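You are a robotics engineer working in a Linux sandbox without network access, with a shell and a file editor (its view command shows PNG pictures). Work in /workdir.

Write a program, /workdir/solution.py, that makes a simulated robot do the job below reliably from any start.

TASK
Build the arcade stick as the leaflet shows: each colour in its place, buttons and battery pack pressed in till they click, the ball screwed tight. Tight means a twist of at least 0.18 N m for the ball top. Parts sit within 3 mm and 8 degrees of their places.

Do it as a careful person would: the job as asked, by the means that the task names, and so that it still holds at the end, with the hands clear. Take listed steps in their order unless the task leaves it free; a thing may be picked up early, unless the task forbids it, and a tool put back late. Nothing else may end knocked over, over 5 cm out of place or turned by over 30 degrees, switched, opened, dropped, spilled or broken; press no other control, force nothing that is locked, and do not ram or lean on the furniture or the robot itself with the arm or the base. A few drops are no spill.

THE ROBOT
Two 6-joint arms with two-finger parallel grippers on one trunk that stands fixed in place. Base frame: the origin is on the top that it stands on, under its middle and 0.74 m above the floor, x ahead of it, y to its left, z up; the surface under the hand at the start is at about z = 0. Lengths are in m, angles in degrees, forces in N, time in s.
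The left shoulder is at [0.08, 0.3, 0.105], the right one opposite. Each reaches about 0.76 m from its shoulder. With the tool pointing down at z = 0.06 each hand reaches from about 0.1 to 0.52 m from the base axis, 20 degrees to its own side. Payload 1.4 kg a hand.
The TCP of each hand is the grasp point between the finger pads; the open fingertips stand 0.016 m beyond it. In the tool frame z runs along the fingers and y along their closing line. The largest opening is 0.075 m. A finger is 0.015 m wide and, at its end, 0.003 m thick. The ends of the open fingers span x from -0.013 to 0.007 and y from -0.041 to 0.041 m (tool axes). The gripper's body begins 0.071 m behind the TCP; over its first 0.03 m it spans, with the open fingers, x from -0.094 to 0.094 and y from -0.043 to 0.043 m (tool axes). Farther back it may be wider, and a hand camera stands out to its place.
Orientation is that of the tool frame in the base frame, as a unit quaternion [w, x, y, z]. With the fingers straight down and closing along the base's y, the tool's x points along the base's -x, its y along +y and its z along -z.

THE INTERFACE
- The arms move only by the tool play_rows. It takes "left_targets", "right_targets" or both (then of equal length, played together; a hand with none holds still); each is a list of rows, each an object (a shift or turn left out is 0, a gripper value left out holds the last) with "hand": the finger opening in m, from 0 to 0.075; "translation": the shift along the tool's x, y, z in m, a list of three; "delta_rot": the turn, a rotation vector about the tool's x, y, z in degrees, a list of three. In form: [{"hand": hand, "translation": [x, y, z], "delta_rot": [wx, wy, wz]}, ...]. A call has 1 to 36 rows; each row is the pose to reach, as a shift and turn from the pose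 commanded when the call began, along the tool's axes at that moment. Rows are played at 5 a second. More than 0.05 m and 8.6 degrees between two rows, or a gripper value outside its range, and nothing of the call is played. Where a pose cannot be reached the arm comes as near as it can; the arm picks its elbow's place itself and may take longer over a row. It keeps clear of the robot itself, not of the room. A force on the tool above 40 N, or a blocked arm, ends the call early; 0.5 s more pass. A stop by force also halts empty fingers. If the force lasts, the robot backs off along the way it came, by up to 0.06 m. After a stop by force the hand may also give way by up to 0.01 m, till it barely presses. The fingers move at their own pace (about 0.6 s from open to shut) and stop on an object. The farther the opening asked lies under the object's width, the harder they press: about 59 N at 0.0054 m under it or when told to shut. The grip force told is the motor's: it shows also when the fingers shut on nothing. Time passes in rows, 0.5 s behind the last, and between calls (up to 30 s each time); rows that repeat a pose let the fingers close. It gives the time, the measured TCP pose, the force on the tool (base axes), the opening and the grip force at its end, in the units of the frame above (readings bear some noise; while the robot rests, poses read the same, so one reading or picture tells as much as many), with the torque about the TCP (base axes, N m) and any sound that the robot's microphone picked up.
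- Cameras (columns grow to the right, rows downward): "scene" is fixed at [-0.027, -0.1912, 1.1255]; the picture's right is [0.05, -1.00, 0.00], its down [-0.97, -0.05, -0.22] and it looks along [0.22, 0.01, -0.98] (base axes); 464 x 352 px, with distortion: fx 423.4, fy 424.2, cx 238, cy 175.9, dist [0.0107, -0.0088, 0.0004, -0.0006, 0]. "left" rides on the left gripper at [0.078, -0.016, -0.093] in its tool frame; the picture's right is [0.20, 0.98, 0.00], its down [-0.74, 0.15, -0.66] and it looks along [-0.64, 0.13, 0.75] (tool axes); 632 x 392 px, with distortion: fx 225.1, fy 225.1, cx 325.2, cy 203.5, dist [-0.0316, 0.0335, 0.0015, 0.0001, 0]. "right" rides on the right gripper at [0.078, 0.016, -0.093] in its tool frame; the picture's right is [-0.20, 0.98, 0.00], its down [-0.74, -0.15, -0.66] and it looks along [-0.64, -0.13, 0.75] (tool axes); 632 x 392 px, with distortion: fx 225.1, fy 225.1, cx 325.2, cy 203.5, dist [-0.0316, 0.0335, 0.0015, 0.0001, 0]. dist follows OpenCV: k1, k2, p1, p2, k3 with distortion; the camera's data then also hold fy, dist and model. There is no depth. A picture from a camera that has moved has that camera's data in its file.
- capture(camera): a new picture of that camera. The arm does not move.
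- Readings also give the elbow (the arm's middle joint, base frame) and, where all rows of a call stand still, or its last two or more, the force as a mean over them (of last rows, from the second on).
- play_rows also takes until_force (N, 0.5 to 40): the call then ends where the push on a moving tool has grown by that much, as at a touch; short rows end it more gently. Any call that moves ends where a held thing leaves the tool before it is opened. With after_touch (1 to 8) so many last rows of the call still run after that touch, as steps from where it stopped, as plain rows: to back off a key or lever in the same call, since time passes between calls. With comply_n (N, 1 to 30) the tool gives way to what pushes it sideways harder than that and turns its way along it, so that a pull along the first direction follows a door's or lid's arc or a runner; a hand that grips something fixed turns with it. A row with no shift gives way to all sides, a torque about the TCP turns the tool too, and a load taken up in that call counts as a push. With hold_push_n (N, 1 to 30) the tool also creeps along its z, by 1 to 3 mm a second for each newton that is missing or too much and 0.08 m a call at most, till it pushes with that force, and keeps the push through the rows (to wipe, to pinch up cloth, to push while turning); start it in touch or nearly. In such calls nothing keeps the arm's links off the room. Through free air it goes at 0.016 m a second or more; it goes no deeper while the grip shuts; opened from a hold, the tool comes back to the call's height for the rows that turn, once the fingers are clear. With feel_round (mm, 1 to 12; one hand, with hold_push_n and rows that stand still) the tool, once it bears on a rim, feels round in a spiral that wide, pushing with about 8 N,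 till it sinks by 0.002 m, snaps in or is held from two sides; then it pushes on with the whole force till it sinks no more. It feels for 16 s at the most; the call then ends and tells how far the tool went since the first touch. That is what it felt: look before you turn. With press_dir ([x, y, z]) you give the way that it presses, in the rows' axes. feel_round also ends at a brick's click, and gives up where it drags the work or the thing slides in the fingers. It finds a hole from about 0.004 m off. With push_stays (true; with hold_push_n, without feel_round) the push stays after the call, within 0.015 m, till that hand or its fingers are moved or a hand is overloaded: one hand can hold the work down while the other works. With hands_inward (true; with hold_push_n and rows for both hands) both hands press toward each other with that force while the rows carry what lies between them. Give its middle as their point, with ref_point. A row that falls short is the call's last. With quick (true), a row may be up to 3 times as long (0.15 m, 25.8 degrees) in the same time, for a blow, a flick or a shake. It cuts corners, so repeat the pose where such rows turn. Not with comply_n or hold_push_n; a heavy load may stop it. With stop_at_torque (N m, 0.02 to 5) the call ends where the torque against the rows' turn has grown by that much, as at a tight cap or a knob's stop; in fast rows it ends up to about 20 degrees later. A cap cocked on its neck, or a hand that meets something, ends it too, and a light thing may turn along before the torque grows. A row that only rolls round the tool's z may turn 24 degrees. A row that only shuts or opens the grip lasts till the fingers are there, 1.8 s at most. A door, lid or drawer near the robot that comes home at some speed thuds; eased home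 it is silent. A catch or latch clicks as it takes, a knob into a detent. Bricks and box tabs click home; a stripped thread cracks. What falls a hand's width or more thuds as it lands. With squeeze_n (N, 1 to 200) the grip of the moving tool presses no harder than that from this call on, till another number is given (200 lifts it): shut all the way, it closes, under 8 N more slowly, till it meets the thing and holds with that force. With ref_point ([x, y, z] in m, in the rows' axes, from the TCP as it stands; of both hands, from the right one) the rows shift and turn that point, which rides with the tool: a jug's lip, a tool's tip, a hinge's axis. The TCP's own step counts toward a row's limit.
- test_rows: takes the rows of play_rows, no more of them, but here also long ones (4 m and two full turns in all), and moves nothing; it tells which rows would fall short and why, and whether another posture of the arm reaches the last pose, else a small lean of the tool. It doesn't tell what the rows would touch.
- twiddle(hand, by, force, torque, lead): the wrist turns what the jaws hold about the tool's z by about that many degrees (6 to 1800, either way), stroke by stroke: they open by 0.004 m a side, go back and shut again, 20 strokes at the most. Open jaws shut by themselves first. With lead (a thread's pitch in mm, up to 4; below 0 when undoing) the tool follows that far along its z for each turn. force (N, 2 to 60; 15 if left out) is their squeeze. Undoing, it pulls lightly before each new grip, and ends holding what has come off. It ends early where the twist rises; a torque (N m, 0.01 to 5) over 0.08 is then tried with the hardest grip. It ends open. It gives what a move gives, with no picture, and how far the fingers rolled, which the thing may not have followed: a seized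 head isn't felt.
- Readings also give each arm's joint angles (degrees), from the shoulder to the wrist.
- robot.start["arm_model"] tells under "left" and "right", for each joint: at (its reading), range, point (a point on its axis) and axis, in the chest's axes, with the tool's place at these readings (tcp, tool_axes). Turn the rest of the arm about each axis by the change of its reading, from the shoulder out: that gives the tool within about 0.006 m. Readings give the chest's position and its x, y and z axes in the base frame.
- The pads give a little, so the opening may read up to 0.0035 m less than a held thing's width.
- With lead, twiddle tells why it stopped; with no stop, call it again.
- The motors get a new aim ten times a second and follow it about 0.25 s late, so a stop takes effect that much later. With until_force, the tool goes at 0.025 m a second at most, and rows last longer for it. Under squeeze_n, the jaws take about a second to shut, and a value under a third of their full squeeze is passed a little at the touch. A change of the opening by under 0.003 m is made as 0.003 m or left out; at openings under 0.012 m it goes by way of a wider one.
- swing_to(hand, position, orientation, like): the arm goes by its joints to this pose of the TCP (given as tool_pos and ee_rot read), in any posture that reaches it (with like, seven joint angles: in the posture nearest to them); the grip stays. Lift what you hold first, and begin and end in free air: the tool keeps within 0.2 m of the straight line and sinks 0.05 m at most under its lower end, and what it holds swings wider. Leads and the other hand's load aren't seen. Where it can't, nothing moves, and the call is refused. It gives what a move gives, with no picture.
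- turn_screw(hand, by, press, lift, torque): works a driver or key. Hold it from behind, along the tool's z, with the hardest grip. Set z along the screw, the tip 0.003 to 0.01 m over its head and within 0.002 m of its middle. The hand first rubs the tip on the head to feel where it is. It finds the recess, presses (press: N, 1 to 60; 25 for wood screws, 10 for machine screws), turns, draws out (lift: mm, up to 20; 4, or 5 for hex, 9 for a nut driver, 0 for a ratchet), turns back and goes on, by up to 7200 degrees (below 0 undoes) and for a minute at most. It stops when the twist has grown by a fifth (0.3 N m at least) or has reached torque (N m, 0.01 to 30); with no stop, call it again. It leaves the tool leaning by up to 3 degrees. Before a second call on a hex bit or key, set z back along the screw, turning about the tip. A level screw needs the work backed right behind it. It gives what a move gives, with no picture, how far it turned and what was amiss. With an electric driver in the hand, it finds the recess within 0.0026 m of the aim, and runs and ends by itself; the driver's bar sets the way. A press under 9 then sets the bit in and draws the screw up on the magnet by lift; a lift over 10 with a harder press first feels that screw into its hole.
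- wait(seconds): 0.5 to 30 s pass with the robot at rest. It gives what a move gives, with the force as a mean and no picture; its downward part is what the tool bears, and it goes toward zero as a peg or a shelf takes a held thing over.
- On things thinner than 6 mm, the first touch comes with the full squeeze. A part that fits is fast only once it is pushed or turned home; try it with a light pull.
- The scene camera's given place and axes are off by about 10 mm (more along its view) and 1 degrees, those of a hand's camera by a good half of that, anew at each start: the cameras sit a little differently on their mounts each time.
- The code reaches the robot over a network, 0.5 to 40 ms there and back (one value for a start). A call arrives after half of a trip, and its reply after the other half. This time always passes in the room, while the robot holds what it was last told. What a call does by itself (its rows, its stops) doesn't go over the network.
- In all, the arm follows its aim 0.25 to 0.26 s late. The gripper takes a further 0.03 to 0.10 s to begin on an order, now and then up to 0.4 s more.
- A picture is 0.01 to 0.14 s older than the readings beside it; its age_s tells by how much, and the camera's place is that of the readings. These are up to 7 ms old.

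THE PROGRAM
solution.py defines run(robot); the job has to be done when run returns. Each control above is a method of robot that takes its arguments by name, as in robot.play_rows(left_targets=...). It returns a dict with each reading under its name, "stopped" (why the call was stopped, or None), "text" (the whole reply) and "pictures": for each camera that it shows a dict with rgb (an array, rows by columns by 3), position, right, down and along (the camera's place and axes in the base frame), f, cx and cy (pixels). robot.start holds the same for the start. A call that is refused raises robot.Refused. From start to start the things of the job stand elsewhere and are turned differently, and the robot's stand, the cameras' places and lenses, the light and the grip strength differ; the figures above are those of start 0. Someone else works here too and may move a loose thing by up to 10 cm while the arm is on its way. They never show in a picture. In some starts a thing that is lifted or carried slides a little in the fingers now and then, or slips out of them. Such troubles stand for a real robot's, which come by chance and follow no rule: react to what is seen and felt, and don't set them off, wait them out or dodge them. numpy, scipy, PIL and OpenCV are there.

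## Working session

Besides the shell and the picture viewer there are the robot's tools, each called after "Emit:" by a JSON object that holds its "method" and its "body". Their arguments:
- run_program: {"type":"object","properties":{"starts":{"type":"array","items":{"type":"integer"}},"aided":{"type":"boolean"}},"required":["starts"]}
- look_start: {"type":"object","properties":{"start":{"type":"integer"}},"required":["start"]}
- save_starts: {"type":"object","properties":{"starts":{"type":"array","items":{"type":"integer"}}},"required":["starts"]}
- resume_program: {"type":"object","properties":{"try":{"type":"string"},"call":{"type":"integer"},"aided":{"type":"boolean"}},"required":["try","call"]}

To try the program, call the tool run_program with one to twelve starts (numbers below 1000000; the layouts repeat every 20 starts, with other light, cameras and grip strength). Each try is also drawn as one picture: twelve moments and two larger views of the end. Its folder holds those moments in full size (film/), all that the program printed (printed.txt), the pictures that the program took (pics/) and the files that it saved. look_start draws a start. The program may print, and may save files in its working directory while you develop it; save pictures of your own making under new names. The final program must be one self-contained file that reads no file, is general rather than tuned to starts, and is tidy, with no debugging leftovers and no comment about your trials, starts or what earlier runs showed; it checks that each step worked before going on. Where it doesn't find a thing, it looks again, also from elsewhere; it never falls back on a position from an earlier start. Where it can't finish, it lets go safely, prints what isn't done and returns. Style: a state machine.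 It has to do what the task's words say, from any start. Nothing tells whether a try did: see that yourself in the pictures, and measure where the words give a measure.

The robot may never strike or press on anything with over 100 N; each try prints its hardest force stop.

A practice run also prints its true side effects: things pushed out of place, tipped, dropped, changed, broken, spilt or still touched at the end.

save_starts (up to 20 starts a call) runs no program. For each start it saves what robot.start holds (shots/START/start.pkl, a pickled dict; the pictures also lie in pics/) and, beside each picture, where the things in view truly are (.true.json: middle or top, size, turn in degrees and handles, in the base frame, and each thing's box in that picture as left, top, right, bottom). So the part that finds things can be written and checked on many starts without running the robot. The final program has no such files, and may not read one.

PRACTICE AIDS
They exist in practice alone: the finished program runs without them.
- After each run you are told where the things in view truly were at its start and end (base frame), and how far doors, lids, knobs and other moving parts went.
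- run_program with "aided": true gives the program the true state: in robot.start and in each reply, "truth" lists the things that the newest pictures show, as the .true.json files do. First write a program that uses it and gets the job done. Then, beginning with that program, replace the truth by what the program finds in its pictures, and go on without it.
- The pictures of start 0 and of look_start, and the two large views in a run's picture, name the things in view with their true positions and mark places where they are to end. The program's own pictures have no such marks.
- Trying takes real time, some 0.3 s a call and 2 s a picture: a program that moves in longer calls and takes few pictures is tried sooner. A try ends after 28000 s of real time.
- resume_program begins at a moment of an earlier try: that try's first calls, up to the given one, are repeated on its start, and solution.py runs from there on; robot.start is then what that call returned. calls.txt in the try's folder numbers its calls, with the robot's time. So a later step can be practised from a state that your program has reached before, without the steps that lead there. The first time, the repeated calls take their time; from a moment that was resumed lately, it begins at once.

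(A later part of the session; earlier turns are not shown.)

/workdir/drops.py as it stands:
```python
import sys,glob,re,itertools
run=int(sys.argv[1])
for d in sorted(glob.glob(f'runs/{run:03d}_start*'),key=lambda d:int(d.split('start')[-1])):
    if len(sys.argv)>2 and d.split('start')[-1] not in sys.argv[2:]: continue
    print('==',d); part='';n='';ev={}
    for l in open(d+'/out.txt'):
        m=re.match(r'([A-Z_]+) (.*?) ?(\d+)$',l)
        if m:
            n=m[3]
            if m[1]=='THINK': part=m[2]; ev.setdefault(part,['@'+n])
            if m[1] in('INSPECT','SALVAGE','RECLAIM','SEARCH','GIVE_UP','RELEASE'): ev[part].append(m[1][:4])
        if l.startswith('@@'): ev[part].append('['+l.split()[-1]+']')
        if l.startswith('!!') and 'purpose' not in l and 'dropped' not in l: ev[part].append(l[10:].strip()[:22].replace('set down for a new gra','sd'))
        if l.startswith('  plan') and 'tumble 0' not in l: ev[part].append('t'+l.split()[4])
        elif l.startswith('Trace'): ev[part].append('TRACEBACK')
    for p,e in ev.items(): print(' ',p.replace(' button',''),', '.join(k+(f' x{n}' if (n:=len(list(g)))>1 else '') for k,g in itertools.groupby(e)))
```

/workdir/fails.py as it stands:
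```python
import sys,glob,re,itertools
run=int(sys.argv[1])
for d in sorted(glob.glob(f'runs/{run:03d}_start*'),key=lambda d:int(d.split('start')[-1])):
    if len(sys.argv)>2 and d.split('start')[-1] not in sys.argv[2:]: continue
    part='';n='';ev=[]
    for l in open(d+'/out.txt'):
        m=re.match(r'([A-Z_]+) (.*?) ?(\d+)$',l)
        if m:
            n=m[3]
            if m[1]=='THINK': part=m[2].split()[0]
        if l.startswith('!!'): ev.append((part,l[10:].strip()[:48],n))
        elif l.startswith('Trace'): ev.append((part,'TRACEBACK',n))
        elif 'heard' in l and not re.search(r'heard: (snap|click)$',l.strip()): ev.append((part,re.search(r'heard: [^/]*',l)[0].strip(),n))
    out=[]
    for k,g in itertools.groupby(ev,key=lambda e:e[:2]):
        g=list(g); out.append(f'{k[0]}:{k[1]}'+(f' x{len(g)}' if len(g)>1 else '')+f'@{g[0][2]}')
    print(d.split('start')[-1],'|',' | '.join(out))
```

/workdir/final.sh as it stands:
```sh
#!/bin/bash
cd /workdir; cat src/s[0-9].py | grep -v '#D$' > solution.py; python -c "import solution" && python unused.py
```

Emit:
{"method": "run_program", "body": {"starts": [2221,3003,3024,3045,3066,3087,3108,3129,3150,3171,3192,3213], "aided": true}}

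```text
start 2221: the program ran to its end; ended at 1063 s after 646 calls; force stops 0; side effects: none; picture: runs/034_start2221/film.png
truly, at the start (base frame, m): arcade stick case middle [0.255, -0.221, 0.044], turned -89.0 degrees; dust cover middle [0.26, 0.029, 0.004], turned -91.0 degrees; lever sleeve middle [0.368, 0.018, 0.011], turned -115.0 degrees; red arcade button middle [0.261, -0.442, 0.014], turned -93.0 degrees; yellow arcade button middle [0.143, 0.051, 0.014], turned -89.0 degrees; green arcade button middle [0.261, -0.524, 0.014], turned -93.0 degrees; blue arcade button middle [0.094, -0.144, 0.014], turned -104.0 degrees; orange arcade button middle [0.069, -0.456, 0.014], turned -69.0 degrees; white arcade button middle [0.202, 0.057, 0.014], turned -69.0 degrees; purple arcade button middle [0.381, -0.128, 0.014], turned -89.0 degrees; small black button middle [0.379, -0.418, 0.014], turned -95.0 degrees; small black button middle [0.381, -0.495, 0.014], turned -55.0 degrees; battery pack middle [0.473, -0.441, 0.016], turned -59.0 degrees; ball top middle [0.395, -0.063, 0.016], turned -73.0 degrees; folded white t-shirt middle [0.294, 0.22, 0.031], turned -89.0 degrees; folded yellow t-shirt middle [0.286, 0.212, 0.01], turned -91.0 degrees
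truly, at the end (base frame, m): arcade stick case middle [0.255, -0.221, 0.044], turned -89.0 degrees; dust cover middle [0.232, -0.126, 0.05], turned -110.0 degrees; lever sleeve middle [0.232, -0.127, 0.065], turned 97.0 degrees; red arcade button middle [0.259, -0.209, 0.046], turned -23.0 degrees; yellow arcade button middle [0.27, -0.253, 0.046], turned -100.0 degrees; green arcade button middle [0.27, -0.297, 0.046], turned -32.0 degrees; blue arcade button middle [0.265, -0.341, 0.046], turned -95.0 degrees; orange arcade button middle [0.213, -0.21, 0.046], turned 61.0 degrees; white arcade button middle [0.224, -0.254, 0.046], turned 118.0 degrees; purple arcade button middle [0.224, -0.298, 0.046], turned 1.0 degrees; pink arcade button middle [0.219, -0.342, 0.046], turned 119.0 degrees; small black button middle [0.32, -0.328, 0.046], turned -5.0 degrees; small black button middle [0.319, -0.282, 0.046], turned 14.0 degrees; battery pack middle [0.31, -0.145, 0.042], turned 91.0 degrees; ball top middle [0.232, -0.127, 0.091], turned -145.0 degrees; leaflet middle [0.563, -0.133, 0.133], turned -91.0 degrees
The arcade stick is built.
END calls 646 pics 108 real 1131 sim 1062.7

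start 3003: the program ran to its end; ended at 1416 s after 865 calls; force stops 0; side effects: none; picture: runs/034_start3003/film.png
truly, at the start (base frame, m): arcade stick case middle [0.258, -0.023, 0.044], turned -85.0 degrees; dust cover middle [0.321, 0.182, 0.004], turned -110.0 degrees; lever sleeve middle [0.404, 0.112, 0.011], turned -113.0 degrees; red arcade button middle [0.371, -0.252, 0.014], turned -89.0 degrees; yellow arcade button middle [0.124, 0.21, 0.014], turned -115.0 degrees; green arcade button middle [0.25, -0.266, 0.014], turned -74.0 degrees; blue arcade button middle [0.076, 0.077, 0.014], turned -71.0 degrees; orange arcade button middle [0.141, -0.298, 0.014], turned -71.0 degrees; white arcade button middle [0.217, 0.247, 0.014], turned -110.0 degrees; purple arcade button middle [0.239, 0.181, 0.014], turned -122.0 degrees; pink arcade button middle [0.094, -0.152, 0.014], turned -96.0 degrees; small black button middle [0.307, -0.25, 0.014], turned -68.0 degrees; small black button middle [0.324, -0.332, 0.014], turned -55.0 degrees; battery pack middle [0.466, -0.236, 0.016], turned -75.0 degrees; ball top middle [0.392, 0.252, 0.016], turned -99.0 degrees; folded white t-shirt middle [0.294, 0.42, 0.031], turned -89.0 degrees
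truly, at the end (base frame, m): arcade stick case middle [0.258, -0.023, 0.044], turned -85.0 degrees; dust cover middle [0.228, 0.07, 0.05], turned 157.0 degrees; lever sleeve middle [0.227, 0.07, 0.065], turned -29.0 degrees; red arcade button middle [0.261, -0.011, 0.046], turned -45.0 degrees; yellow arcade button middle [0.275, -0.054, 0.046], turned -40.0 degrees; green arcade button middle [0.279, -0.097, 0.046], turned 30.0 degrees; blue arcade button middle [0.277, -0.142, 0.046], turned 21.0 degrees; orange arcade button middle [0.215, -0.015, 0.046], turned 54.0 degrees; white arcade button middle [0.229, -0.058, 0.047], turned -155.0 degrees; purple arcade button middle [0.233, -0.102, 0.046], turned -168.0 degrees; pink arcade button middle [0.232, -0.146, 0.047], turned -121.0 degrees; small black button middle [0.331, -0.125, 0.046], turned 7.0 degrees; small black button middle [0.327, -0.079, 0.046], turned 0.0 degrees; battery pack middle [0.307, 0.057, 0.042], turned 95.0 degrees; ball top middle [0.227, 0.069, 0.091], turned -68.0 degrees; folded white t-shirt middle [0.294, 0.42, 0.031], turned -89.0 degrees
The arcade stick is built.
END calls 865 pics 127 real 1542 sim 1416.5

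start 3024: the program ran to its end; ended at 1056 s after 640 calls; force stops 0; side effects: none; picture: runs/034_start3024/film.png
truly, at the start (base frame, m): arcade stick case middle [0.228, -0.334, 0.044], turned -91.0 degrees; dust cover middle [0.361, -0.23, 0.004], turned -88.0 degrees; lever sleeve middle [0.219, -0.066, 0.011], turned -106.0 degrees; red arcade button middle [0.266, -0.53, 0.014], turned -72.0 degrees; yellow arcade button middle [0.067, -0.091, 0.014], turned -58.0 degrees; green arcade button middle [0.249, -0.602, 0.014], turned -89.0 degrees; blue arcade button middle [0.138, -0.109, 0.014], turned -105.0 degrees; orange arcade button middle [0.111, -0.586, 0.014], turned -97.0 degrees; white arcade button middle [0.203, -0.111, 0.014], turned -80.0 degrees; purple arcade button middle [0.266, -0.118, 0.014], turned -103.0 degrees; pink arcade button middle [0.185, -0.559, 0.014], turned -105.0 degrees; small black button middle [0.387, -0.547, 0.014], turned -84.0 degrees; small black button middle [0.365, -0.629, 0.014], turned -61.0 degrees; battery pack middle [0.372, -0.458, 0.016], turned -84.0 degrees; ball top middle [0.398, -0.071, 0.016], turned -96.0 degrees; folded white t-shirt middle [0.294, 0.12, 0.031], turned -89.0 degrees
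truly, at the end (base frame, m): arcade stick case middle [0.228, -0.334, 0.044], turned -91.0 degrees; dust cover middle [0.208, -0.239, 0.05], turned -63.0 degrees; lever sleeve middle [0.208, -0.239, 0.065], turned -147.0 degrees; red arcade button middle [0.232, -0.322, 0.046], turned -13.0 degrees; yellow arcade button middle [0.242, -0.367, 0.046], turned -139.0 degrees; green arcade button middle [0.241, -0.411, 0.046], turned 163.0 degrees; blue arcade button middle [0.234, -0.455, 0.046], turned 144.0 degrees; orange arcade button middle [0.186, -0.322, 0.046], turned -129.0 degrees; white arcade button middle [0.196, -0.366, 0.046], turned 89.0 degrees; purple arcade button middle [0.195, -0.41, 0.046], turned -115.0 degrees; pink arcade button middle [0.188, -0.454, 0.046], turned 164.0 degrees; small black button middle [0.29, -0.398, 0.046], turned 82.0 degrees; small black button middle [0.289, -0.444, 0.046], turned 88.0 degrees; battery pack middle [0.286, -0.26, 0.042], turned -91.0 degrees; ball top middle [0.208, -0.239, 0.091], turned 131.0 degrees; leaflet middle [0.523, -0.392, 0.133], turned -88.0 degrees
The arcade stick is built.
END calls 640 pics 108 real 1175 sim 1055.6

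start 3045: the program ran to its end; ended at 1040 s after 662 calls; force stops 0; side effects: none; picture: runs/034_start3045/film.png
truly, at the start (base frame, m): arcade stick case middle [0.232, -0.313, 0.044], turned -87.0 degrees; dust cover middle [0.378, -0.207, 0.004], turned -115.0 degrees; lever sleeve middle [0.393, -0.093, 0.011], turned -87.0 degrees; red arcade button middle [0.265, -0.51, 0.014], turned -96.0 degrees; yellow arcade button middle [0.104, -0.039, 0.014], turned -86.0 degrees; green arcade button middle [0.268, -0.625, 0.014], turned -93.0 degrees; blue arcade button middle [0.167, -0.113, 0.014], turned -98.0 degrees; orange arcade button middle [0.183, -0.635, 0.014], turned -58.0 degrees; white arcade button middle [0.373, -0.039, 0.014], turned -106.0 degrees; purple arcade button middle [0.262, -0.113, 0.014], turned -76.0 degrees; pink arcade button middle [0.079, -0.473, 0.014], turned -55.0 degrees; small black button middle [0.397, -0.464, 0.014], turned -94.0 degrees; small black button middle [0.381, -0.627, 0.014], turned -62.0 degrees; battery pack middle [0.377, -0.538, 0.016], turned -73.0 degrees; ball top middle [0.396, -0.141, 0.016], turned -56.0 degrees; leaflet middle [0.573, -0.278, 0.133], turned -96.0 degrees
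truly, at the end (base frame, m): arcade stick case middle [0.232, -0.313, 0.044], turned -87.0 degrees; dust cover middle [0.205, -0.22, 0.05], turned 168.0 degrees; red arcade button middle [0.235, -0.301, 0.046], turned -42.0 degrees; yellow arcade button middle [0.248, -0.344, 0.046], turned -170.0 degrees; green arcade button middle [0.251, -0.388, 0.046], turned -50.0 degrees; blue arcade button middle [0.247, -0.433, 0.046], turned -124.0 degrees; orange arcade button middle [0.19, -0.304, 0.046], turned -121.0 degrees; white arcade button middle [0.202, -0.347, 0.046], turned 86.0 degrees; purple arcade button middle [0.205, -0.391, 0.046], turned 87.0 degrees; pink arcade button middle [0.201, -0.435, 0.046], turned -50.0 degrees; small black button middle [0.301, -0.417, 0.046], turned 115.0 degrees; small black button middle [0.299, -0.371, 0.046], turned -36.0 degrees; battery pack middle [0.284, -0.235, 0.042], turned -86.0 degrees; ball top middle [0.205, -0.22, 0.091], turned -114.0 degrees; leaflet middle [0.573, -0.278, 0.133], turned -96.0 degrees
The arcade stick is built.
END calls 662 pics 107 real 1105 sim 1039.7

start 3066: the program ran to its end; ended at 1174 s after 727 calls; force stops 0; side effects: none; picture: runs/034_start3066/film.png
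truly, at the start (base frame, m): arcade stick case middle [0.252, -0.027, 0.044], turned -97.0 degrees; dust cover middle [0.369, 0.179, 0.004], turned -92.0 degrees; lever sleeve middle [0.315, 0.178, 0.011], turned -107.0 degrees; red arcade button middle [0.245, -0.245, 0.014], turned -70.0 degrees; yellow arcade button middle [0.098, 0.127, 0.014], turned -71.0 degrees; green arcade button middle [0.255, -0.329, 0.014], turned -72.0 degrees; blue arcade button middle [0.193, 0.208, 0.014], turned -69.0 degrees; orange arcade button middle [0.188, -0.299, 0.014], turned -81.0 degrees; white arcade button middle [0.274, 0.231, 0.014], turned -88.0 degrees; purple arcade button middle [0.262, 0.181, 0.014], turned -92.0 degrees; pink arcade button middle [0.099, -0.162, 0.014], turned -90.0 degrees; small black button middle [0.391, -0.199, 0.014], turned -81.0 degrees; small black button middle [0.444, -0.276, 0.014], turned -80.0 degrees; battery pack middle [0.376, -0.272, 0.016], turned -86.0 degrees; ball top middle [0.383, 0.254, 0.016], turned -99.0 degrees; folded white t-shirt middle [0.294, 0.42, 0.031], turned -89.0 degrees
truly, at the end (base frame, m): arcade stick case middle [0.28, -0.061, 0.044], turned -97.0 degrees; dust cover middle [0.27, 0.037, 0.05], turned 161.0 degrees; lever sleeve middle [0.27, 0.036, 0.065], turned 126.0 degrees; red arcade button middle [0.286, -0.05, 0.046], turned -117.0 degrees; yellow arcade button middle [0.29, -0.094, 0.046], turned 30.0 degrees; green arcade button middle [0.284, -0.138, 0.046], turned -29.0 degrees; blue arcade button middle [0.273, -0.181, 0.046], turned -87.0 degrees; orange arcade button middle [0.24, -0.044, 0.046], turned -27.0 degrees; white arcade button middle [0.244, -0.089, 0.046], turned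 144.0 degrees; purple arcade button middle [0.239, -0.132, 0.046], turned -160.0 degrees; pink arcade button middle [0.227, -0.175, 0.047], turned -67.0 degrees; small black button middle [0.329, -0.176, 0.046], turned 23.0 degrees; small black button middle [0.335, -0.13, 0.046], turned -38.0 degrees; battery pack middle [0.345, 0.006, 0.042], turned 83.0 degrees; ball top middle [0.27, 0.036, 0.091], turned 38.0 degrees; folded white t-shirt middle [0.294, 0.42, 0.031], turned -89.0 degrees
The arcade stick is built.
END calls 727 pics 115 real 1288 sim 1174.3

start 3087: the program ran to its end; ended at 1030 s after 665 calls; force stops 0; side effects: none; picture: runs/034_start3087/film.png
truly, at the start (base frame, m): arcade stick case middle [0.263, -0.231, 0.044], turned -79.0 degrees; dust cover middle [0.29, -0.013, 0.004], turned -100.0 degrees; lever sleeve middle [0.353, -0.037, 0.011], turned -84.0 degrees; red arcade button middle [0.269, -0.443, 0.014], turned -81.0 degrees; yellow arcade button middle [0.072, -0.078, 0.014], turned -71.0 degrees; green arcade button middle [0.247, -0.542, 0.014], turned -99.0 degrees; blue arcade button middle [0.112, -0.014, 0.014], turned -93.0 degrees; orange arcade button middle [0.129, -0.482, 0.014], turned -80.0 degrees; white arcade button middle [0.237, 0.056, 0.014], turned -115.0 degrees; purple arcade button middle [0.227, -0.019, 0.014], turned -111.0 degrees; pink arcade button middle [0.212, -0.472, 0.014], turned -78.0 degrees; small black button middle [0.347, -0.449, 0.014], turned -101.0 degrees; small black button middle [0.305, -0.518, 0.014], turned -83.0 degrees; battery pack middle [0.409, -0.454, 0.016], turned -85.0 degrees; ball top middle [0.403, 0.003, 0.016], turned -76.0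 degrees; folded white t-shirt middle [0.294, 0.22, 0.031], turned -89.0 degrees
truly, at the end (base frame, m): arcade stick case middle [0.263, -0.231, 0.044], turned -79.0 degrees; dust cover middle [0.223, -0.142, 0.05], turned -140.0 degrees; lever sleeve middle [0.223, -0.142, 0.065], turned -105.0 degrees; red arcade button middle [0.265, -0.219, 0.046], turned -39.0 degrees; yellow arcade button middle [0.283, -0.26, 0.046], turned -111.0 degrees; green arcade button middle [0.291, -0.303, 0.046], turned -29.0 degrees; blue arcade button middle [0.294, -0.348, 0.046], turned -72.0 degrees; orange arcade button middle [0.219, -0.228, 0.046], turned -69.0 degrees; white arcade button middle [0.238, -0.269, 0.046], turned -145.0 degrees; purple arcade button middle [0.246, -0.312, 0.046], turned 100.0 degrees; pink arcade button middle [0.249, -0.357, 0.046], turned 59.0 degrees; small black button middle [0.337, -0.28, 0.046], turned -11.0 degrees; small black button middle [0.346, -0.325, 0.046], turned -23.0 degrees; battery pack middle [0.303, -0.147, 0.042], turned -79.0 degrees; ball top middle [0.223, -0.142, 0.091], turned -175.0 degrees; leaflet middle [0.568, -0.164, 0.133], turned -93.0 degrees
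The arcade stick is built.
END calls 665 pics 109 real 1087 sim 1029.8

start 3108: the program ran to its end; ended at 1064 s after 661 calls; force stops 0; side effects: none; picture: runs/034_start3108/film.png
truly, at the start (base frame, m): arcade stick case middle [0.226, -0.337, 0.044], turned -93.0 degrees; dust cover middle [0.358, -0.202, 0.004], turned -97.0 degrees; lever sleeve middle [0.306, -0.112, 0.011], turned -92.0 degrees; red arcade button middle [0.251, -0.546, 0.014], turned -89.0 degrees; yellow arcade button middle [0.105, -0.098, 0.014], turned -54.0 degrees; green arcade button middle [0.252, -0.637, 0.014], turned -83.0 degrees; blue arcade button middle [0.079, -0.163, 0.014], turned -105.0 degrees; orange arcade button middle [0.068, -0.515, 0.014], turned -116.0 degrees; white arcade button middle [0.179, -0.081, 0.014], turned -100.0 degrees; purple arcade button middle [0.241, -0.08, 0.014], turned -77.0 degrees; pink arcade button middle [0.132, -0.555, 0.014], turned -84.0 degrees; small black button middle [0.373, -0.522, 0.014], turned -80.0 degrees; small black button middle [0.425, -0.509, 0.014], turned -82.0 degrees; battery pack middle [0.442, -0.579, 0.016], turned -85.0 degrees; ball top middle [0.382, -0.074, 0.016], turned -78.0 degrees; leaflet middle [0.537, -0.262, 0.133], turned -87.0 degrees
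truly, at the end (base frame, m): arcade stick case middle [0.225, -0.338, 0.044], turned -92.0 degrees; dust cover middle [0.207, -0.242, 0.05], turned -98.0 degrees; lever sleeve middle [0.208, -0.242, 0.065], turned -166.0 degrees; red arcade button middle [0.23, -0.326, 0.046], turned -70.0 degrees; yellow arcade button middle [0.238, -0.37, 0.046], turned -25.0 degrees; green arcade button middle [0.236, -0.414, 0.046], turned -45.0 degrees; blue arcade button middle [0.228, -0.458, 0.046], turned 95.0 degrees; white arcade button middle [0.192, -0.368, 0.046], turned -160.0 degrees; purple arcade button middle [0.19, -0.412, 0.046], turned 92.0 degrees; pink arcade button middle [0.182, -0.456, 0.046], turned -154.0 degrees; small black button middle [0.284, -0.448, 0.046], turned 28.0 degrees; small black button middle [0.286, -0.402, 0.046], turned -3.0 degrees; battery pack middle [0.285, -0.265, 0.042], turned -92.0 degrees; ball top middle [0.208, -0.242, 0.091], turned 159.0 degrees; leaflet middle [0.537, -0.262, 0.133], turned -87.0 degrees
The arcade stick is built.
END calls 661 pics 108 real 1135 sim 1063.7

start 3129: the program ran to its end; ended at 1208 s after 733 calls; force stops 0; side effects: none; picture: runs/034_start3129/film.png
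truly, at the start (base frame, m): arcade stick case middle [0.21, -0.226, 0.044], turned -91.0 degrees; dust cover middle [0.409, -0.043, 0.004], turned -69.0 degrees; lever sleeve middle [0.352, -0.067, 0.011], turned -104.0 degrees; red arcade button middle [0.246, -0.445, 0.014], turned -68.0 degrees; yellow arcade button middle [0.174, 0.046, 0.014], turned -92.0 degrees; green arcade button middle [0.27, -0.542, 0.014], turned -93.0 degrees; blue arcade button middle [0.136, -0.012, 0.014], turned -87.0 degrees; orange arcade button middle [0.163, -0.498, 0.014], turned -101.0 degrees; white arcade button middle [0.245, 0.038, 0.014], turned -99.0 degrees; purple arcade button middle [0.214, -0.031, 0.014], turned -83.0 degrees; pink arcade button middle [0.101, -0.441, 0.014], turned -91.0 degrees; small black button middle [0.319, -0.434, 0.014], turned -88.0 degrees; small black button middle [0.354, -0.482, 0.014], turned -71.0 degrees; battery pack middle [0.371, -0.391, 0.016], turned -91.0 degrees; ball top middle [0.467, -0.002, 0.016], turned -86.0 degrees; leaflet middle [0.539, -0.301, 0.133], turned -95.0 degrees
truly, at the end (base frame, m): arcade stick case middle [0.21, -0.226, 0.044], turned -91.0 degrees; dust cover middle [0.189, -0.131, 0.05], turned -100.0 degrees; red arcade button middle [0.214, -0.214, 0.046], turned -18.0 degrees; blue arcade button middle [0.217, -0.346, 0.046], turned -99.0 degrees; pink arcade button middle [0.171, -0.346, 0.046], turned -121.0 degrees; small black button middle [0.272, -0.289, 0.046], turned 20.0 degrees; small black button middle [0.272, -0.335, 0.046], turned 59.0 degrees; battery pack middle [0.267, -0.152, 0.042], turned -91.0 degrees; ball top middle [0.189, -0.131, 0.091], turned 89.0 degrees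; leaflet middle [0.539, -0.301, 0.133], turned -95.0 degrees
The arcade stick is built.
END calls 733 pics 125 real 1388 sim 1208.2

start 3150: the program ran to its end; ended at 1155 s after 679 calls; force stops 0; side effects: none; picture: runs/034_start3150/film.png
truly, at the start (base frame, m): arcade stick case middle [0.263, -0.042, 0.044], turned -87.0 degrees; dust cover middle [0.315, 0.162, 0.004], turned -71.0 degrees; lever sleeve middle [0.321, 0.269, 0.011], turned -81.0 degrees; red arcade button middle [0.245, -0.243, 0.014], turned -92.0 degrees; yellow arcade button middle [0.099, 0.126, 0.014], turned -113.0 degrees; green arcade button middle [0.241, -0.299, 0.014], turned -98.0 degrees; blue arcade button middle [0.182, 0.209, 0.014], turned -117.0 degrees; orange arcade button middle [0.118, -0.171, 0.014], turned -61.0 degrees; white arcade button middle [0.372, 0.247, 0.014], turned -76.0 degrees; purple arcade button middle [0.256, 0.216, 0.014], turned -84.0 degrees; pink arcade button middle [0.177, -0.242, 0.014], turned -95.0 degrees; small black button middle [0.353, -0.241, 0.014], turned -106.0 degrees; small black button middle [0.315, -0.34, 0.014], turned -70.0 degrees; battery pack middle [0.386, -0.316, 0.016], turned -105.0 degrees; ball top middle [0.393, 0.186, 0.016], turned -113.0 degrees; folded white t-shirt middle [0.294, 0.42, 0.031], turned -89.0 degrees
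truly, at the end (base frame, m): arcade stick case middle [0.263, -0.042, 0.044], turned -87.0 degrees; dust cover middle [0.236, 0.051, 0.05], turned -137.0 degrees; lever sleeve middle [0.236, 0.051, 0.065], turned -98.0 degrees; red arcade button middle [0.267, -0.03, 0.046], turned 51.0 degrees; yellow arcade button middle [0.279, -0.073, 0.046], turned 0.0 degrees; green arcade button middle [0.282, -0.117, 0.046], turned 36.0 degrees; blue arcade button middle [0.279, -0.161, 0.046], turned -110.0 degrees; orange arcade button middle [0.221, -0.033, 0.046], turned 102.0 degrees; white arcade button middle [0.233, -0.076, 0.046], turned -112.0 degrees; purple arcade button middle [0.236, -0.12, 0.046], turned 56.0 degrees; pink arcade button middle [0.233, -0.164, 0.046], turned 68.0 degrees; small black button middle [0.33, -0.1, 0.046], turned -33.0 degrees; small black button middle [0.333, -0.146, 0.046], turned 4.0 degrees; battery pack middle [0.315, 0.036, 0.042], turned 94.0 degrees; ball top middle [0.236, 0.051, 0.091], turned 180.0 degrees; folded white t-shirt middle [0.294, 0.42, 0.031], turned -89.0 degrees
The arcade stick is built.
END calls 679 pics 109 real 1317 sim 1155.3

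start 3171: the program ran to its end; ended at 1221 s after 757 calls; force stops 0; side effects: none; picture: runs/034_start3171/film.png
truly, at the start (base frame, m): arcade stick case middle [0.256, -0.024, 0.044], turned -79.0 degrees; dust cover middle [0.336, 0.194, 0.004], turned -85.0 degrees; lever sleeve middle [0.368, 0.258, 0.011], turned -101.0 degrees; red arcade button middle [0.243, -0.233, 0.014], turned -101.0 degrees; yellow arcade button middle [0.182, 0.238, 0.014], turned -111.0 degrees; green arcade button middle [0.265, -0.302, 0.014], turned -68.0 degrees; blue arcade button middle [0.204, 0.182, 0.014], turned -86.0 degrees; orange arcade button middle [0.156, -0.331, 0.014], turned -72.0 degrees; white arcade button middle [0.262, 0.263, 0.014], turned -79.0 degrees; purple arcade button middle [0.263, 0.189, 0.014], turned -85.0 degrees; pink arcade button middle [0.101, -0.126, 0.014], turned -113.0 degrees; small black button middle [0.301, -0.227, 0.014], turned -58.0 degrees; small black button middle [0.32, -0.314, 0.014], turned -92.0 degrees; battery pack middle [0.385, -0.285, 0.016], turned -73.0 degrees; ball top middle [0.417, 0.198, 0.016], turned -115.0 degrees; folded white t-shirt middle [0.294, 0.42, 0.031], turned -89.0 degrees
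truly, at the end (base frame, m): arcade stick case middle [0.256, -0.024, 0.044], turned -79.0 degrees; dust cover middle [0.217, 0.065, 0.05], turned -85.0 degrees; lever sleeve middle [0.217, 0.065, 0.065], turned -122.0 degrees; red arcade button middle [0.258, -0.011, 0.046], turned -70.0 degrees; yellow arcade button middle [0.276, -0.052, 0.046], turned -171.0 degrees; green arcade button middle [0.285, -0.096, 0.046], turned 42.0 degrees; blue arcade button middle [0.287, -0.14, 0.047], turned -33.0 degrees; orange arcade button middle [0.213, -0.02, 0.046], turned -29.0 degrees; white arcade button middle [0.231, -0.061, 0.046], turned -99.0 degrees; purple arcade button middle [0.239, -0.104, 0.046], turned 116.0 degrees; pink arcade button middle [0.242, -0.149, 0.046], turned -51.0 degrees; small black button middle [0.339, -0.118, 0.046], turned 2.0 degrees; small black button middle [0.33, -0.073, 0.046], turned -22.0 degrees; battery pack middle [0.297, 0.061, 0.042], turned 101.0 degrees; ball top middle [0.217, 0.065, 0.091], turned 143.0 degrees; folded white t-shirt middle [0.294, 0.42, 0.031], turned -89.0 degrees
The arcade stick is built.
END calls 757 pics 112 real 1341 sim 1221.2

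start 3192: the program ran to its end; ended at 1091 s after 650 calls; force stops 0; side effects: none; picture: runs/034_start3192/film.png
truly, at the start (base frame, m): arcade stick case middle [0.261, -0.343, 0.044], turned -86.0 degrees; dust cover middle [0.314, -0.147, 0.004], turned -76.0 degrees; lever sleeve middle [0.386, -0.14, 0.011], turned -50.0 degrees; red arcade button middle [0.257, -0.544, 0.014], turned -70.0 degrees; yellow arcade button middle [0.099, -0.087, 0.014], turned -63.0 degrees; green arcade button middle [0.241, -0.639, 0.014], turned -100.0 degrees; blue arcade button middle [0.171, -0.097, 0.014], turned -124.0 degrees; orange arcade button middle [0.092, -0.594, 0.014], turned -100.0 degrees; white arcade button middle [0.245, -0.044, 0.014], turned -93.0 degrees; purple arcade button middle [0.249, -0.133, 0.014], turned -89.0 degrees; pink arcade button middle [0.082, -0.516, 0.014], turned -88.0 degrees; small black button middle [0.397, -0.486, 0.014], turned -84.0 degrees; small black button middle [0.326, -0.541, 0.014], turned -89.0 degrees; battery pack middle [0.387, -0.601, 0.016], turned -81.0 degrees; ball top middle [0.421, -0.089, 0.016], turned -114.0 degrees; leaflet middle [0.536, -0.362, 0.133], turned -87.0 degrees
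truly, at the end (base frame, m): arcade stick case middle [0.26, -0.344, 0.044], turned -86.0 degrees; dust cover middle [0.233, -0.25, 0.05], turned -150.0 degrees; lever sleeve middle [0.232, -0.25, 0.065], turned -146.0 degrees; red arcade button middle [0.264, -0.331, 0.046], turned 14.0 degrees; yellow arcade button middle [0.276, -0.375, 0.046], turned -30.0 degrees; green arcade button middle [0.279, -0.419, 0.046], turned -30.0 degrees; blue arcade button middle [0.276, -0.463, 0.046], turned 80.0 degrees; orange arcade button middle [0.218, -0.334, 0.046], turned -91.0 degrees; white arcade button middle [0.23, -0.378, 0.046], turned -120.0 degrees; purple arcade button middle [0.233, -0.421, 0.046], turned 136.0 degrees; pink arcade button middle [0.23, -0.466, 0.046], turned -115.0 degrees; small black button middle [0.33, -0.447, 0.046], turned -41.0 degrees; small black button middle [0.327, -0.402, 0.046], turned 6.0 degrees; battery pack middle [0.312, -0.265, 0.042], turned -86.0 degrees; ball top middle [0.232, -0.25, 0.091], turned -162.0 degrees; leaflet middle [0.536, -0.362, 0.133], turned -87.0 degrees
The arcade stick is built.
END calls 650 pics 111 real 1279 sim 1090.7

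start 3213: the program ran to its end; ended at 1265 s after 778 calls; force stops 0; side effects: none; picture: runs/034_start3213/film.png
truly, at the start (base frame, m): arcade stick case middle [0.298, -0.038, 0.044], turned -86.0 degrees; dust cover middle [0.312, 0.181, 0.004], turned -69.0 degrees; lever sleeve middle [0.384, 0.182, 0.011], turned -64.0 degrees; red arcade button middle [0.275, -0.234, 0.014], turned -92.0 degrees; yellow arcade button middle [0.13, 0.17, 0.014], turned -121.0 degrees; green arcade button middle [0.379, -0.319, 0.014], turned -97.0 degrees; blue arcade button middle [0.066, 0.145, 0.014], turned -78.0 degrees; orange arcade button middle [0.173, -0.325, 0.014], turned -90.0 degrees; white arcade button middle [0.212, 0.249, 0.014], turned -99.0 degrees; purple arcade button middle [0.223, 0.192, 0.014], turned -75.0 degrees; pink arcade button middle [0.167, -0.237, 0.014], turned -120.0 degrees; small black button middle [0.382, -0.231, 0.014], turned -87.0 degrees; small black button middle [0.325, -0.245, 0.014], turned -100.0 degrees; battery pack middle [0.465, -0.266, 0.016], turned -89.0 degrees; ball top middle [0.377, 0.233, 0.016], turned -69.0 degrees; folded white t-shirt middle [0.294, 0.42, 0.031], turned -89.0 degrees
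truly, at the end (base frame, m): arcade stick case middle [0.298, -0.037, 0.044], turned -86.0 degrees; dust cover middle [0.269, 0.056, 0.05], turned -72.0 degrees; lever sleeve middle [0.269, 0.056, 0.065], turned -14.0 degrees; red arcade button middle [0.301, -0.025, 0.046], turned 52.0 degrees; yellow arcade button middle [0.314, -0.068, 0.046], turned -147.0 degrees; green arcade button middle [0.317, -0.112, 0.046], turned -3.0 degrees; blue arcade button middle [0.314, -0.157, 0.046], turned 15.0 degrees; orange arcade button middle [0.255, -0.028, 0.046], turned 30.0 degrees; white arcade button middle [0.268, -0.072, 0.046], turned 165.0 degrees; purple arcade button middle [0.271, -0.115, 0.047], turned 179.0 degrees; pink arcade button middle [0.268, -0.16, 0.046], turned -52.0 degrees; small black button middle [0.368, -0.141, 0.046], turned 64.0 degrees; small black button middle [0.365, -0.095, 0.046], turned -56.0 degrees; battery pack middle [0.348, 0.041, 0.042], turned -86.0 degrees; ball top middle [0.269, 0.056, 0.091], turned -175.0 degrees; folded white t-shirt middle [0.294, 0.42, 0.031], turned -89.0 degrees
The arcade stick is built.
END calls 778 pics 121 real 1344 sim 1264.9
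```

```bash
cd /workdir; python fails.py 034; grep -n "overview\|shifted\|has moved" runs/034_start3066/out.txt | head; python drops.py 2>&1 | tail -30
```

```text
2221 | 
3003 | orange:set down for a new grasp@251 | battery:stopped in row 12 (right hand): the held thing l@453 | battery:dropped@458 | battery:set down for a new grasp@472 | battery:gone from between the fingers@498 | battery:gone from under the hand@514 | battery:it lies otherwise@536 | battery:set down for a new grasp@561
3024 | green:stopped in row 1 (right hand): the held thing le@173 | green:dropped over its place@175
3045 | 
3066 | pink:it does not go in@383
3087 | 
3108 | green:it does not go in@168
3129 | battery:heard: thud@360 | battery:stopped in row 8 (right hand): the held thing le@360 | battery:dropped@364 | battery:gone from between the fingers@387 | battery:set down for a new grasp@407 | ball:set down for a new grasp@606
3150 | blue:it does not go in@210 | purple:not where it was@315
3171 | blue:not where it was@210 | blue:it does not go in@239 | orange:set down for a new grasp@285
3192 | battery:it does not go in@387
3213 | blue:it does not go in x2@225 | blue:it has pivoted in the fingers@234 | blue:heard: thud@236 | blue:stopped in row 8 (left hand): the held thing lef@236 | blue:dropped@241 | pink:not where it was@422 | pink:set down for a new grasp@444
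2:overview [234.9  -20.64] -97.3 296 0.78
3:overview [234.95 -20.54] -97.2 296 0.78
6:overview [261.69 -55.  ] -97.2 287 0.76
7:overview [261.6  -55.06] -97.2 284 0.75
9:overview [261.58 -54.98] -97.1 286 0.75
Traceback (most recent call last):
  File "/workdir/drops.py", line 2, in <module>
    run=int(sys.argv[1])
            ~~~~~~~~^^^
IndexError: list index out of range
```

```bash
cd /workdir && ./final.sh; cp solution.py final_035.py; wc -l solution.py; grep -n "open(\|pickle\|truth\|#D\|traceback\|print(" solution.py; awk 'length>135' solution.py | wc -l; python -m pyflakes solution.py 2>&1 | head; diff final_030.py solution.py
```

```text
never read: {'__init__': [277, 365, 691, 871, 1148, 1207, 1235, 1498, 1641], '_': [650, 840, 994, 1027, 1717, 1975, 2112, 392, 392, 580, 771, 771, 1074, 1074, 1074, 1119, 1119, 1119, 1438, 1706, 1742, 1754, 846, 1086, 1596, 1397, 1546, 1624, 642, 773, 1622]}
unused local finger_model {'pose'}
UNDEFINED held {'held'}
lines 2163 longest 133 over 140: 0 over 120: 50
2163 solution.py
1661:        print("Not done: " + ", ".join(missing) if missing else "The arcade stick is built.")
1678:        print(f"{part.name}: {why}")
0
python3.13: No module named pyflakes
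284a285
>         self.dead_ends = []               # places where it stood upright and yet could not be taken home from
1485a1487,1494
> def by_stroke(stances):
>     """The stances, best first, with a cost added to those from which the wrist cannot turn far."""
>     free = np.array([yaw_of(stance.place) for stance in stances if stance.cost < DETOUR])
>     for stance in stances:
>         stance.cost += 8 * max(0, 9 - np.sum(np.abs(wrap(free - yaw_of(stance.place))) < 85))
>     return sorted(stances, key=lambda stance: stance.cost)
> 
> 
1522c1531,1532
<         return self.stances(arm, kind.turned(level(case @ part.home, 0)), grasp, heights, kind.width + RELEASE, self.panel, blind)
---
>         stances = self.stances(arm, kind.turned(level(case @ part.home, 0)), grasp, heights, kind.width + RELEASE, self.panel, blind)
>         return by_stroke(stances) if kind is BALL else stances
1564,1565c1574,1575
<             cheapest = min((offer[0] for offer in offers), default=np.inf)
<             if cheapest < 0.3 * abs(tilt) + (DETOUR if lean else 3) and self.best_of(offers, MARGINS[:1]):
---
>             good_enough = 0.3 * abs(tilt) + (DETOUR if lean else 3)
>             if self.best_of([offer for offer in offers if offer[0] < good_enough], MARGINS[:1]):
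1599a1610
>         stuck = sum(np.linalg.norm(spots[:, :2] - place[:2, 3], axis=1) < 0.04 for place in self.part.dead_ends)
1604c1615
<             tries += [(30 * how + cost - self.least_cost, taker, tilt, spot) for how, spot in zip(awkward, spots)]
---
>             tries += [(how + cost - self.least_cost, taker, tilt, spot) for how, spot in zip(30 * awkward + 12 * stuck, spots)]
1734a1746,1747
>         if not self.direct and not self.pick.kind.tumble:
>             self.part.dead_ends.append(self.place)
1928c1941
<                 arm.rub(radius * MM, bearing, ease * MM)
---
>                 arm.rub(radius * MM, bearing + 8 * self.part.failures, ease * MM)
2005c2018,2022
<         return self.screw if len(self.stroke) > 4 else self.failed(self.give_up, "no room to turn it")
---
>         if len(self.stroke) > 4:
>             return self.screw
>         self.part.placed, self.stroke = False, []
>         self.clear(arm)
>         return self.failed(self.set_down, "no room to turn it")
```

```bash
cd /workdir && sed -n 1,30p src/s1.py; grep -n "#" src/s1.py src/s2.py src/s3.py | grep -v "#D$" | cut -c1-190
```

```text
"""Builds the arcade stick: buttons, battery pack, dust cover, sleeve and ball top.

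Lengths are in metres, angles in degrees, poses are 4 x 4 matrices in the base frame.
"""
import collections
import contextlib
import functools
import itertools
from dataclasses import dataclass, field

import cv2
import numpy as np
from scipy import ndimage
from scipy.optimize import least_squares
from scipy.spatial import ConvexHull
from scipy.spatial.transform import Rotation

MM = 0.001


# ---------------------------------------------------------------- geometry

def shift(x=0.0, y=0.0, z=0.0):
    pose = np.eye(4)
    pose[:3, 3] = x, y, z
    return pose


def turn(axis, degrees):
    i, j = {"x": (1, 2), "y": (2, 0), "z": (0, 1)}[axis]
src/s1.py:21:# ---------------------------------------------------------------- geometry
src/s2.py:2:# ---------------------------------------------------------------- the kit and the gripper
src/s2.py:17:ROUND = 10   # the step in which a round part's yaws are tried
src/s2.py:23:    pieces: tuple       # convex pieces
src/s2.py:24:    width: float        # between the jaws
src/s2.py:25:    waist: float        # height at which the pads bear on it
src/s2.py:26:    tips: float         # height of the fingertips on it
src/s2.py:27:    sunk: float = 0.0   # depth of its underside below the panel when it is home
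src/s2.py:28:    creases: tuple = ()   # rings along which its surface bends or ends
src/s2.py:29:    symmetry: int = ROUND   # the turn after which it looks the same
src/s2.py:30:    tumble: float = 0.0     # the turn about its y by which it has fallen over
src/s2.py:111:# The case's frame is at the middle of its panel, x to the player's right.
src/s2.py:119:# The leaflet's steps: name, kind, colour and place on the panel in mm.
src/s2.py:147:        self.placed = self.done = False   # in its place; and pressed or screwed home as well
src/s2.py:149:        self.shunned = []                 # poses of the tool at which something went wrong with it
src/s2.py:150:        self.dead_ends = []               # places where it stood upright and yet could not be taken home from
src/s2.py:153:# Depths below the panel or the shaft's top at which a part that is being lowered is checked; at the last it is let go.
src/s2.py:155:# Heights above its home at which a part may come to rest on the shaft.
src/s2.py:158:BERTH = 14 * MM      # by which the fingers open wider than a part to take it
src/s2.py:159:WIDE_BERTH = 20 * MM   # if it is only roughly known
src/s2.py:160:RELEASE = 8 * MM     # and to let it go
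src/s2.py:162:# One finger in the tool frame, y counted from its pad.
src/s3.py:2:# ---------------------------------------------------------------- pictures
src/s3.py:4:NEUTRAL = (-0.16, 0.42)   # log(red / green) and log(blue / green) of a grey thing, the table's taken off
src/s3.py:7:SHADES = {"white": (0.6, 9), "grey": (0.25, 1.3), "black": (0, 0.6)}   # brightness, the table's being 1
src/s3.py:23:        self.hidden = np.zeros(rgb.shape[:2], np.uint8)   # what the robot or the case hides
src/s3.py:102:# ---------------------------------------------------------------- fitting outlines
src/s3.py:103:# An outline is an array of edge points, each with four vectors: its place, the way along the edge,
src/s3.py:104:# the way out of the thing, and the mix of colours that is higher inside than outside.
src/s3.py:107:ANY = np.zeros(3)      # an edge between any two colours
src/s3.py:173:    pose: np.ndarray    # in the camera's frame
src/s3.py:174:    hits: int           # outline points that lie on an edge of the picture
src/s3.py:175:    share: float        # their share of the visible ones
src/s3.py:322:    score: float      # how well the part explains the picture, from 0 to 1
src/s3.py:323:    eye: np.ndarray   # place of the camera
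```

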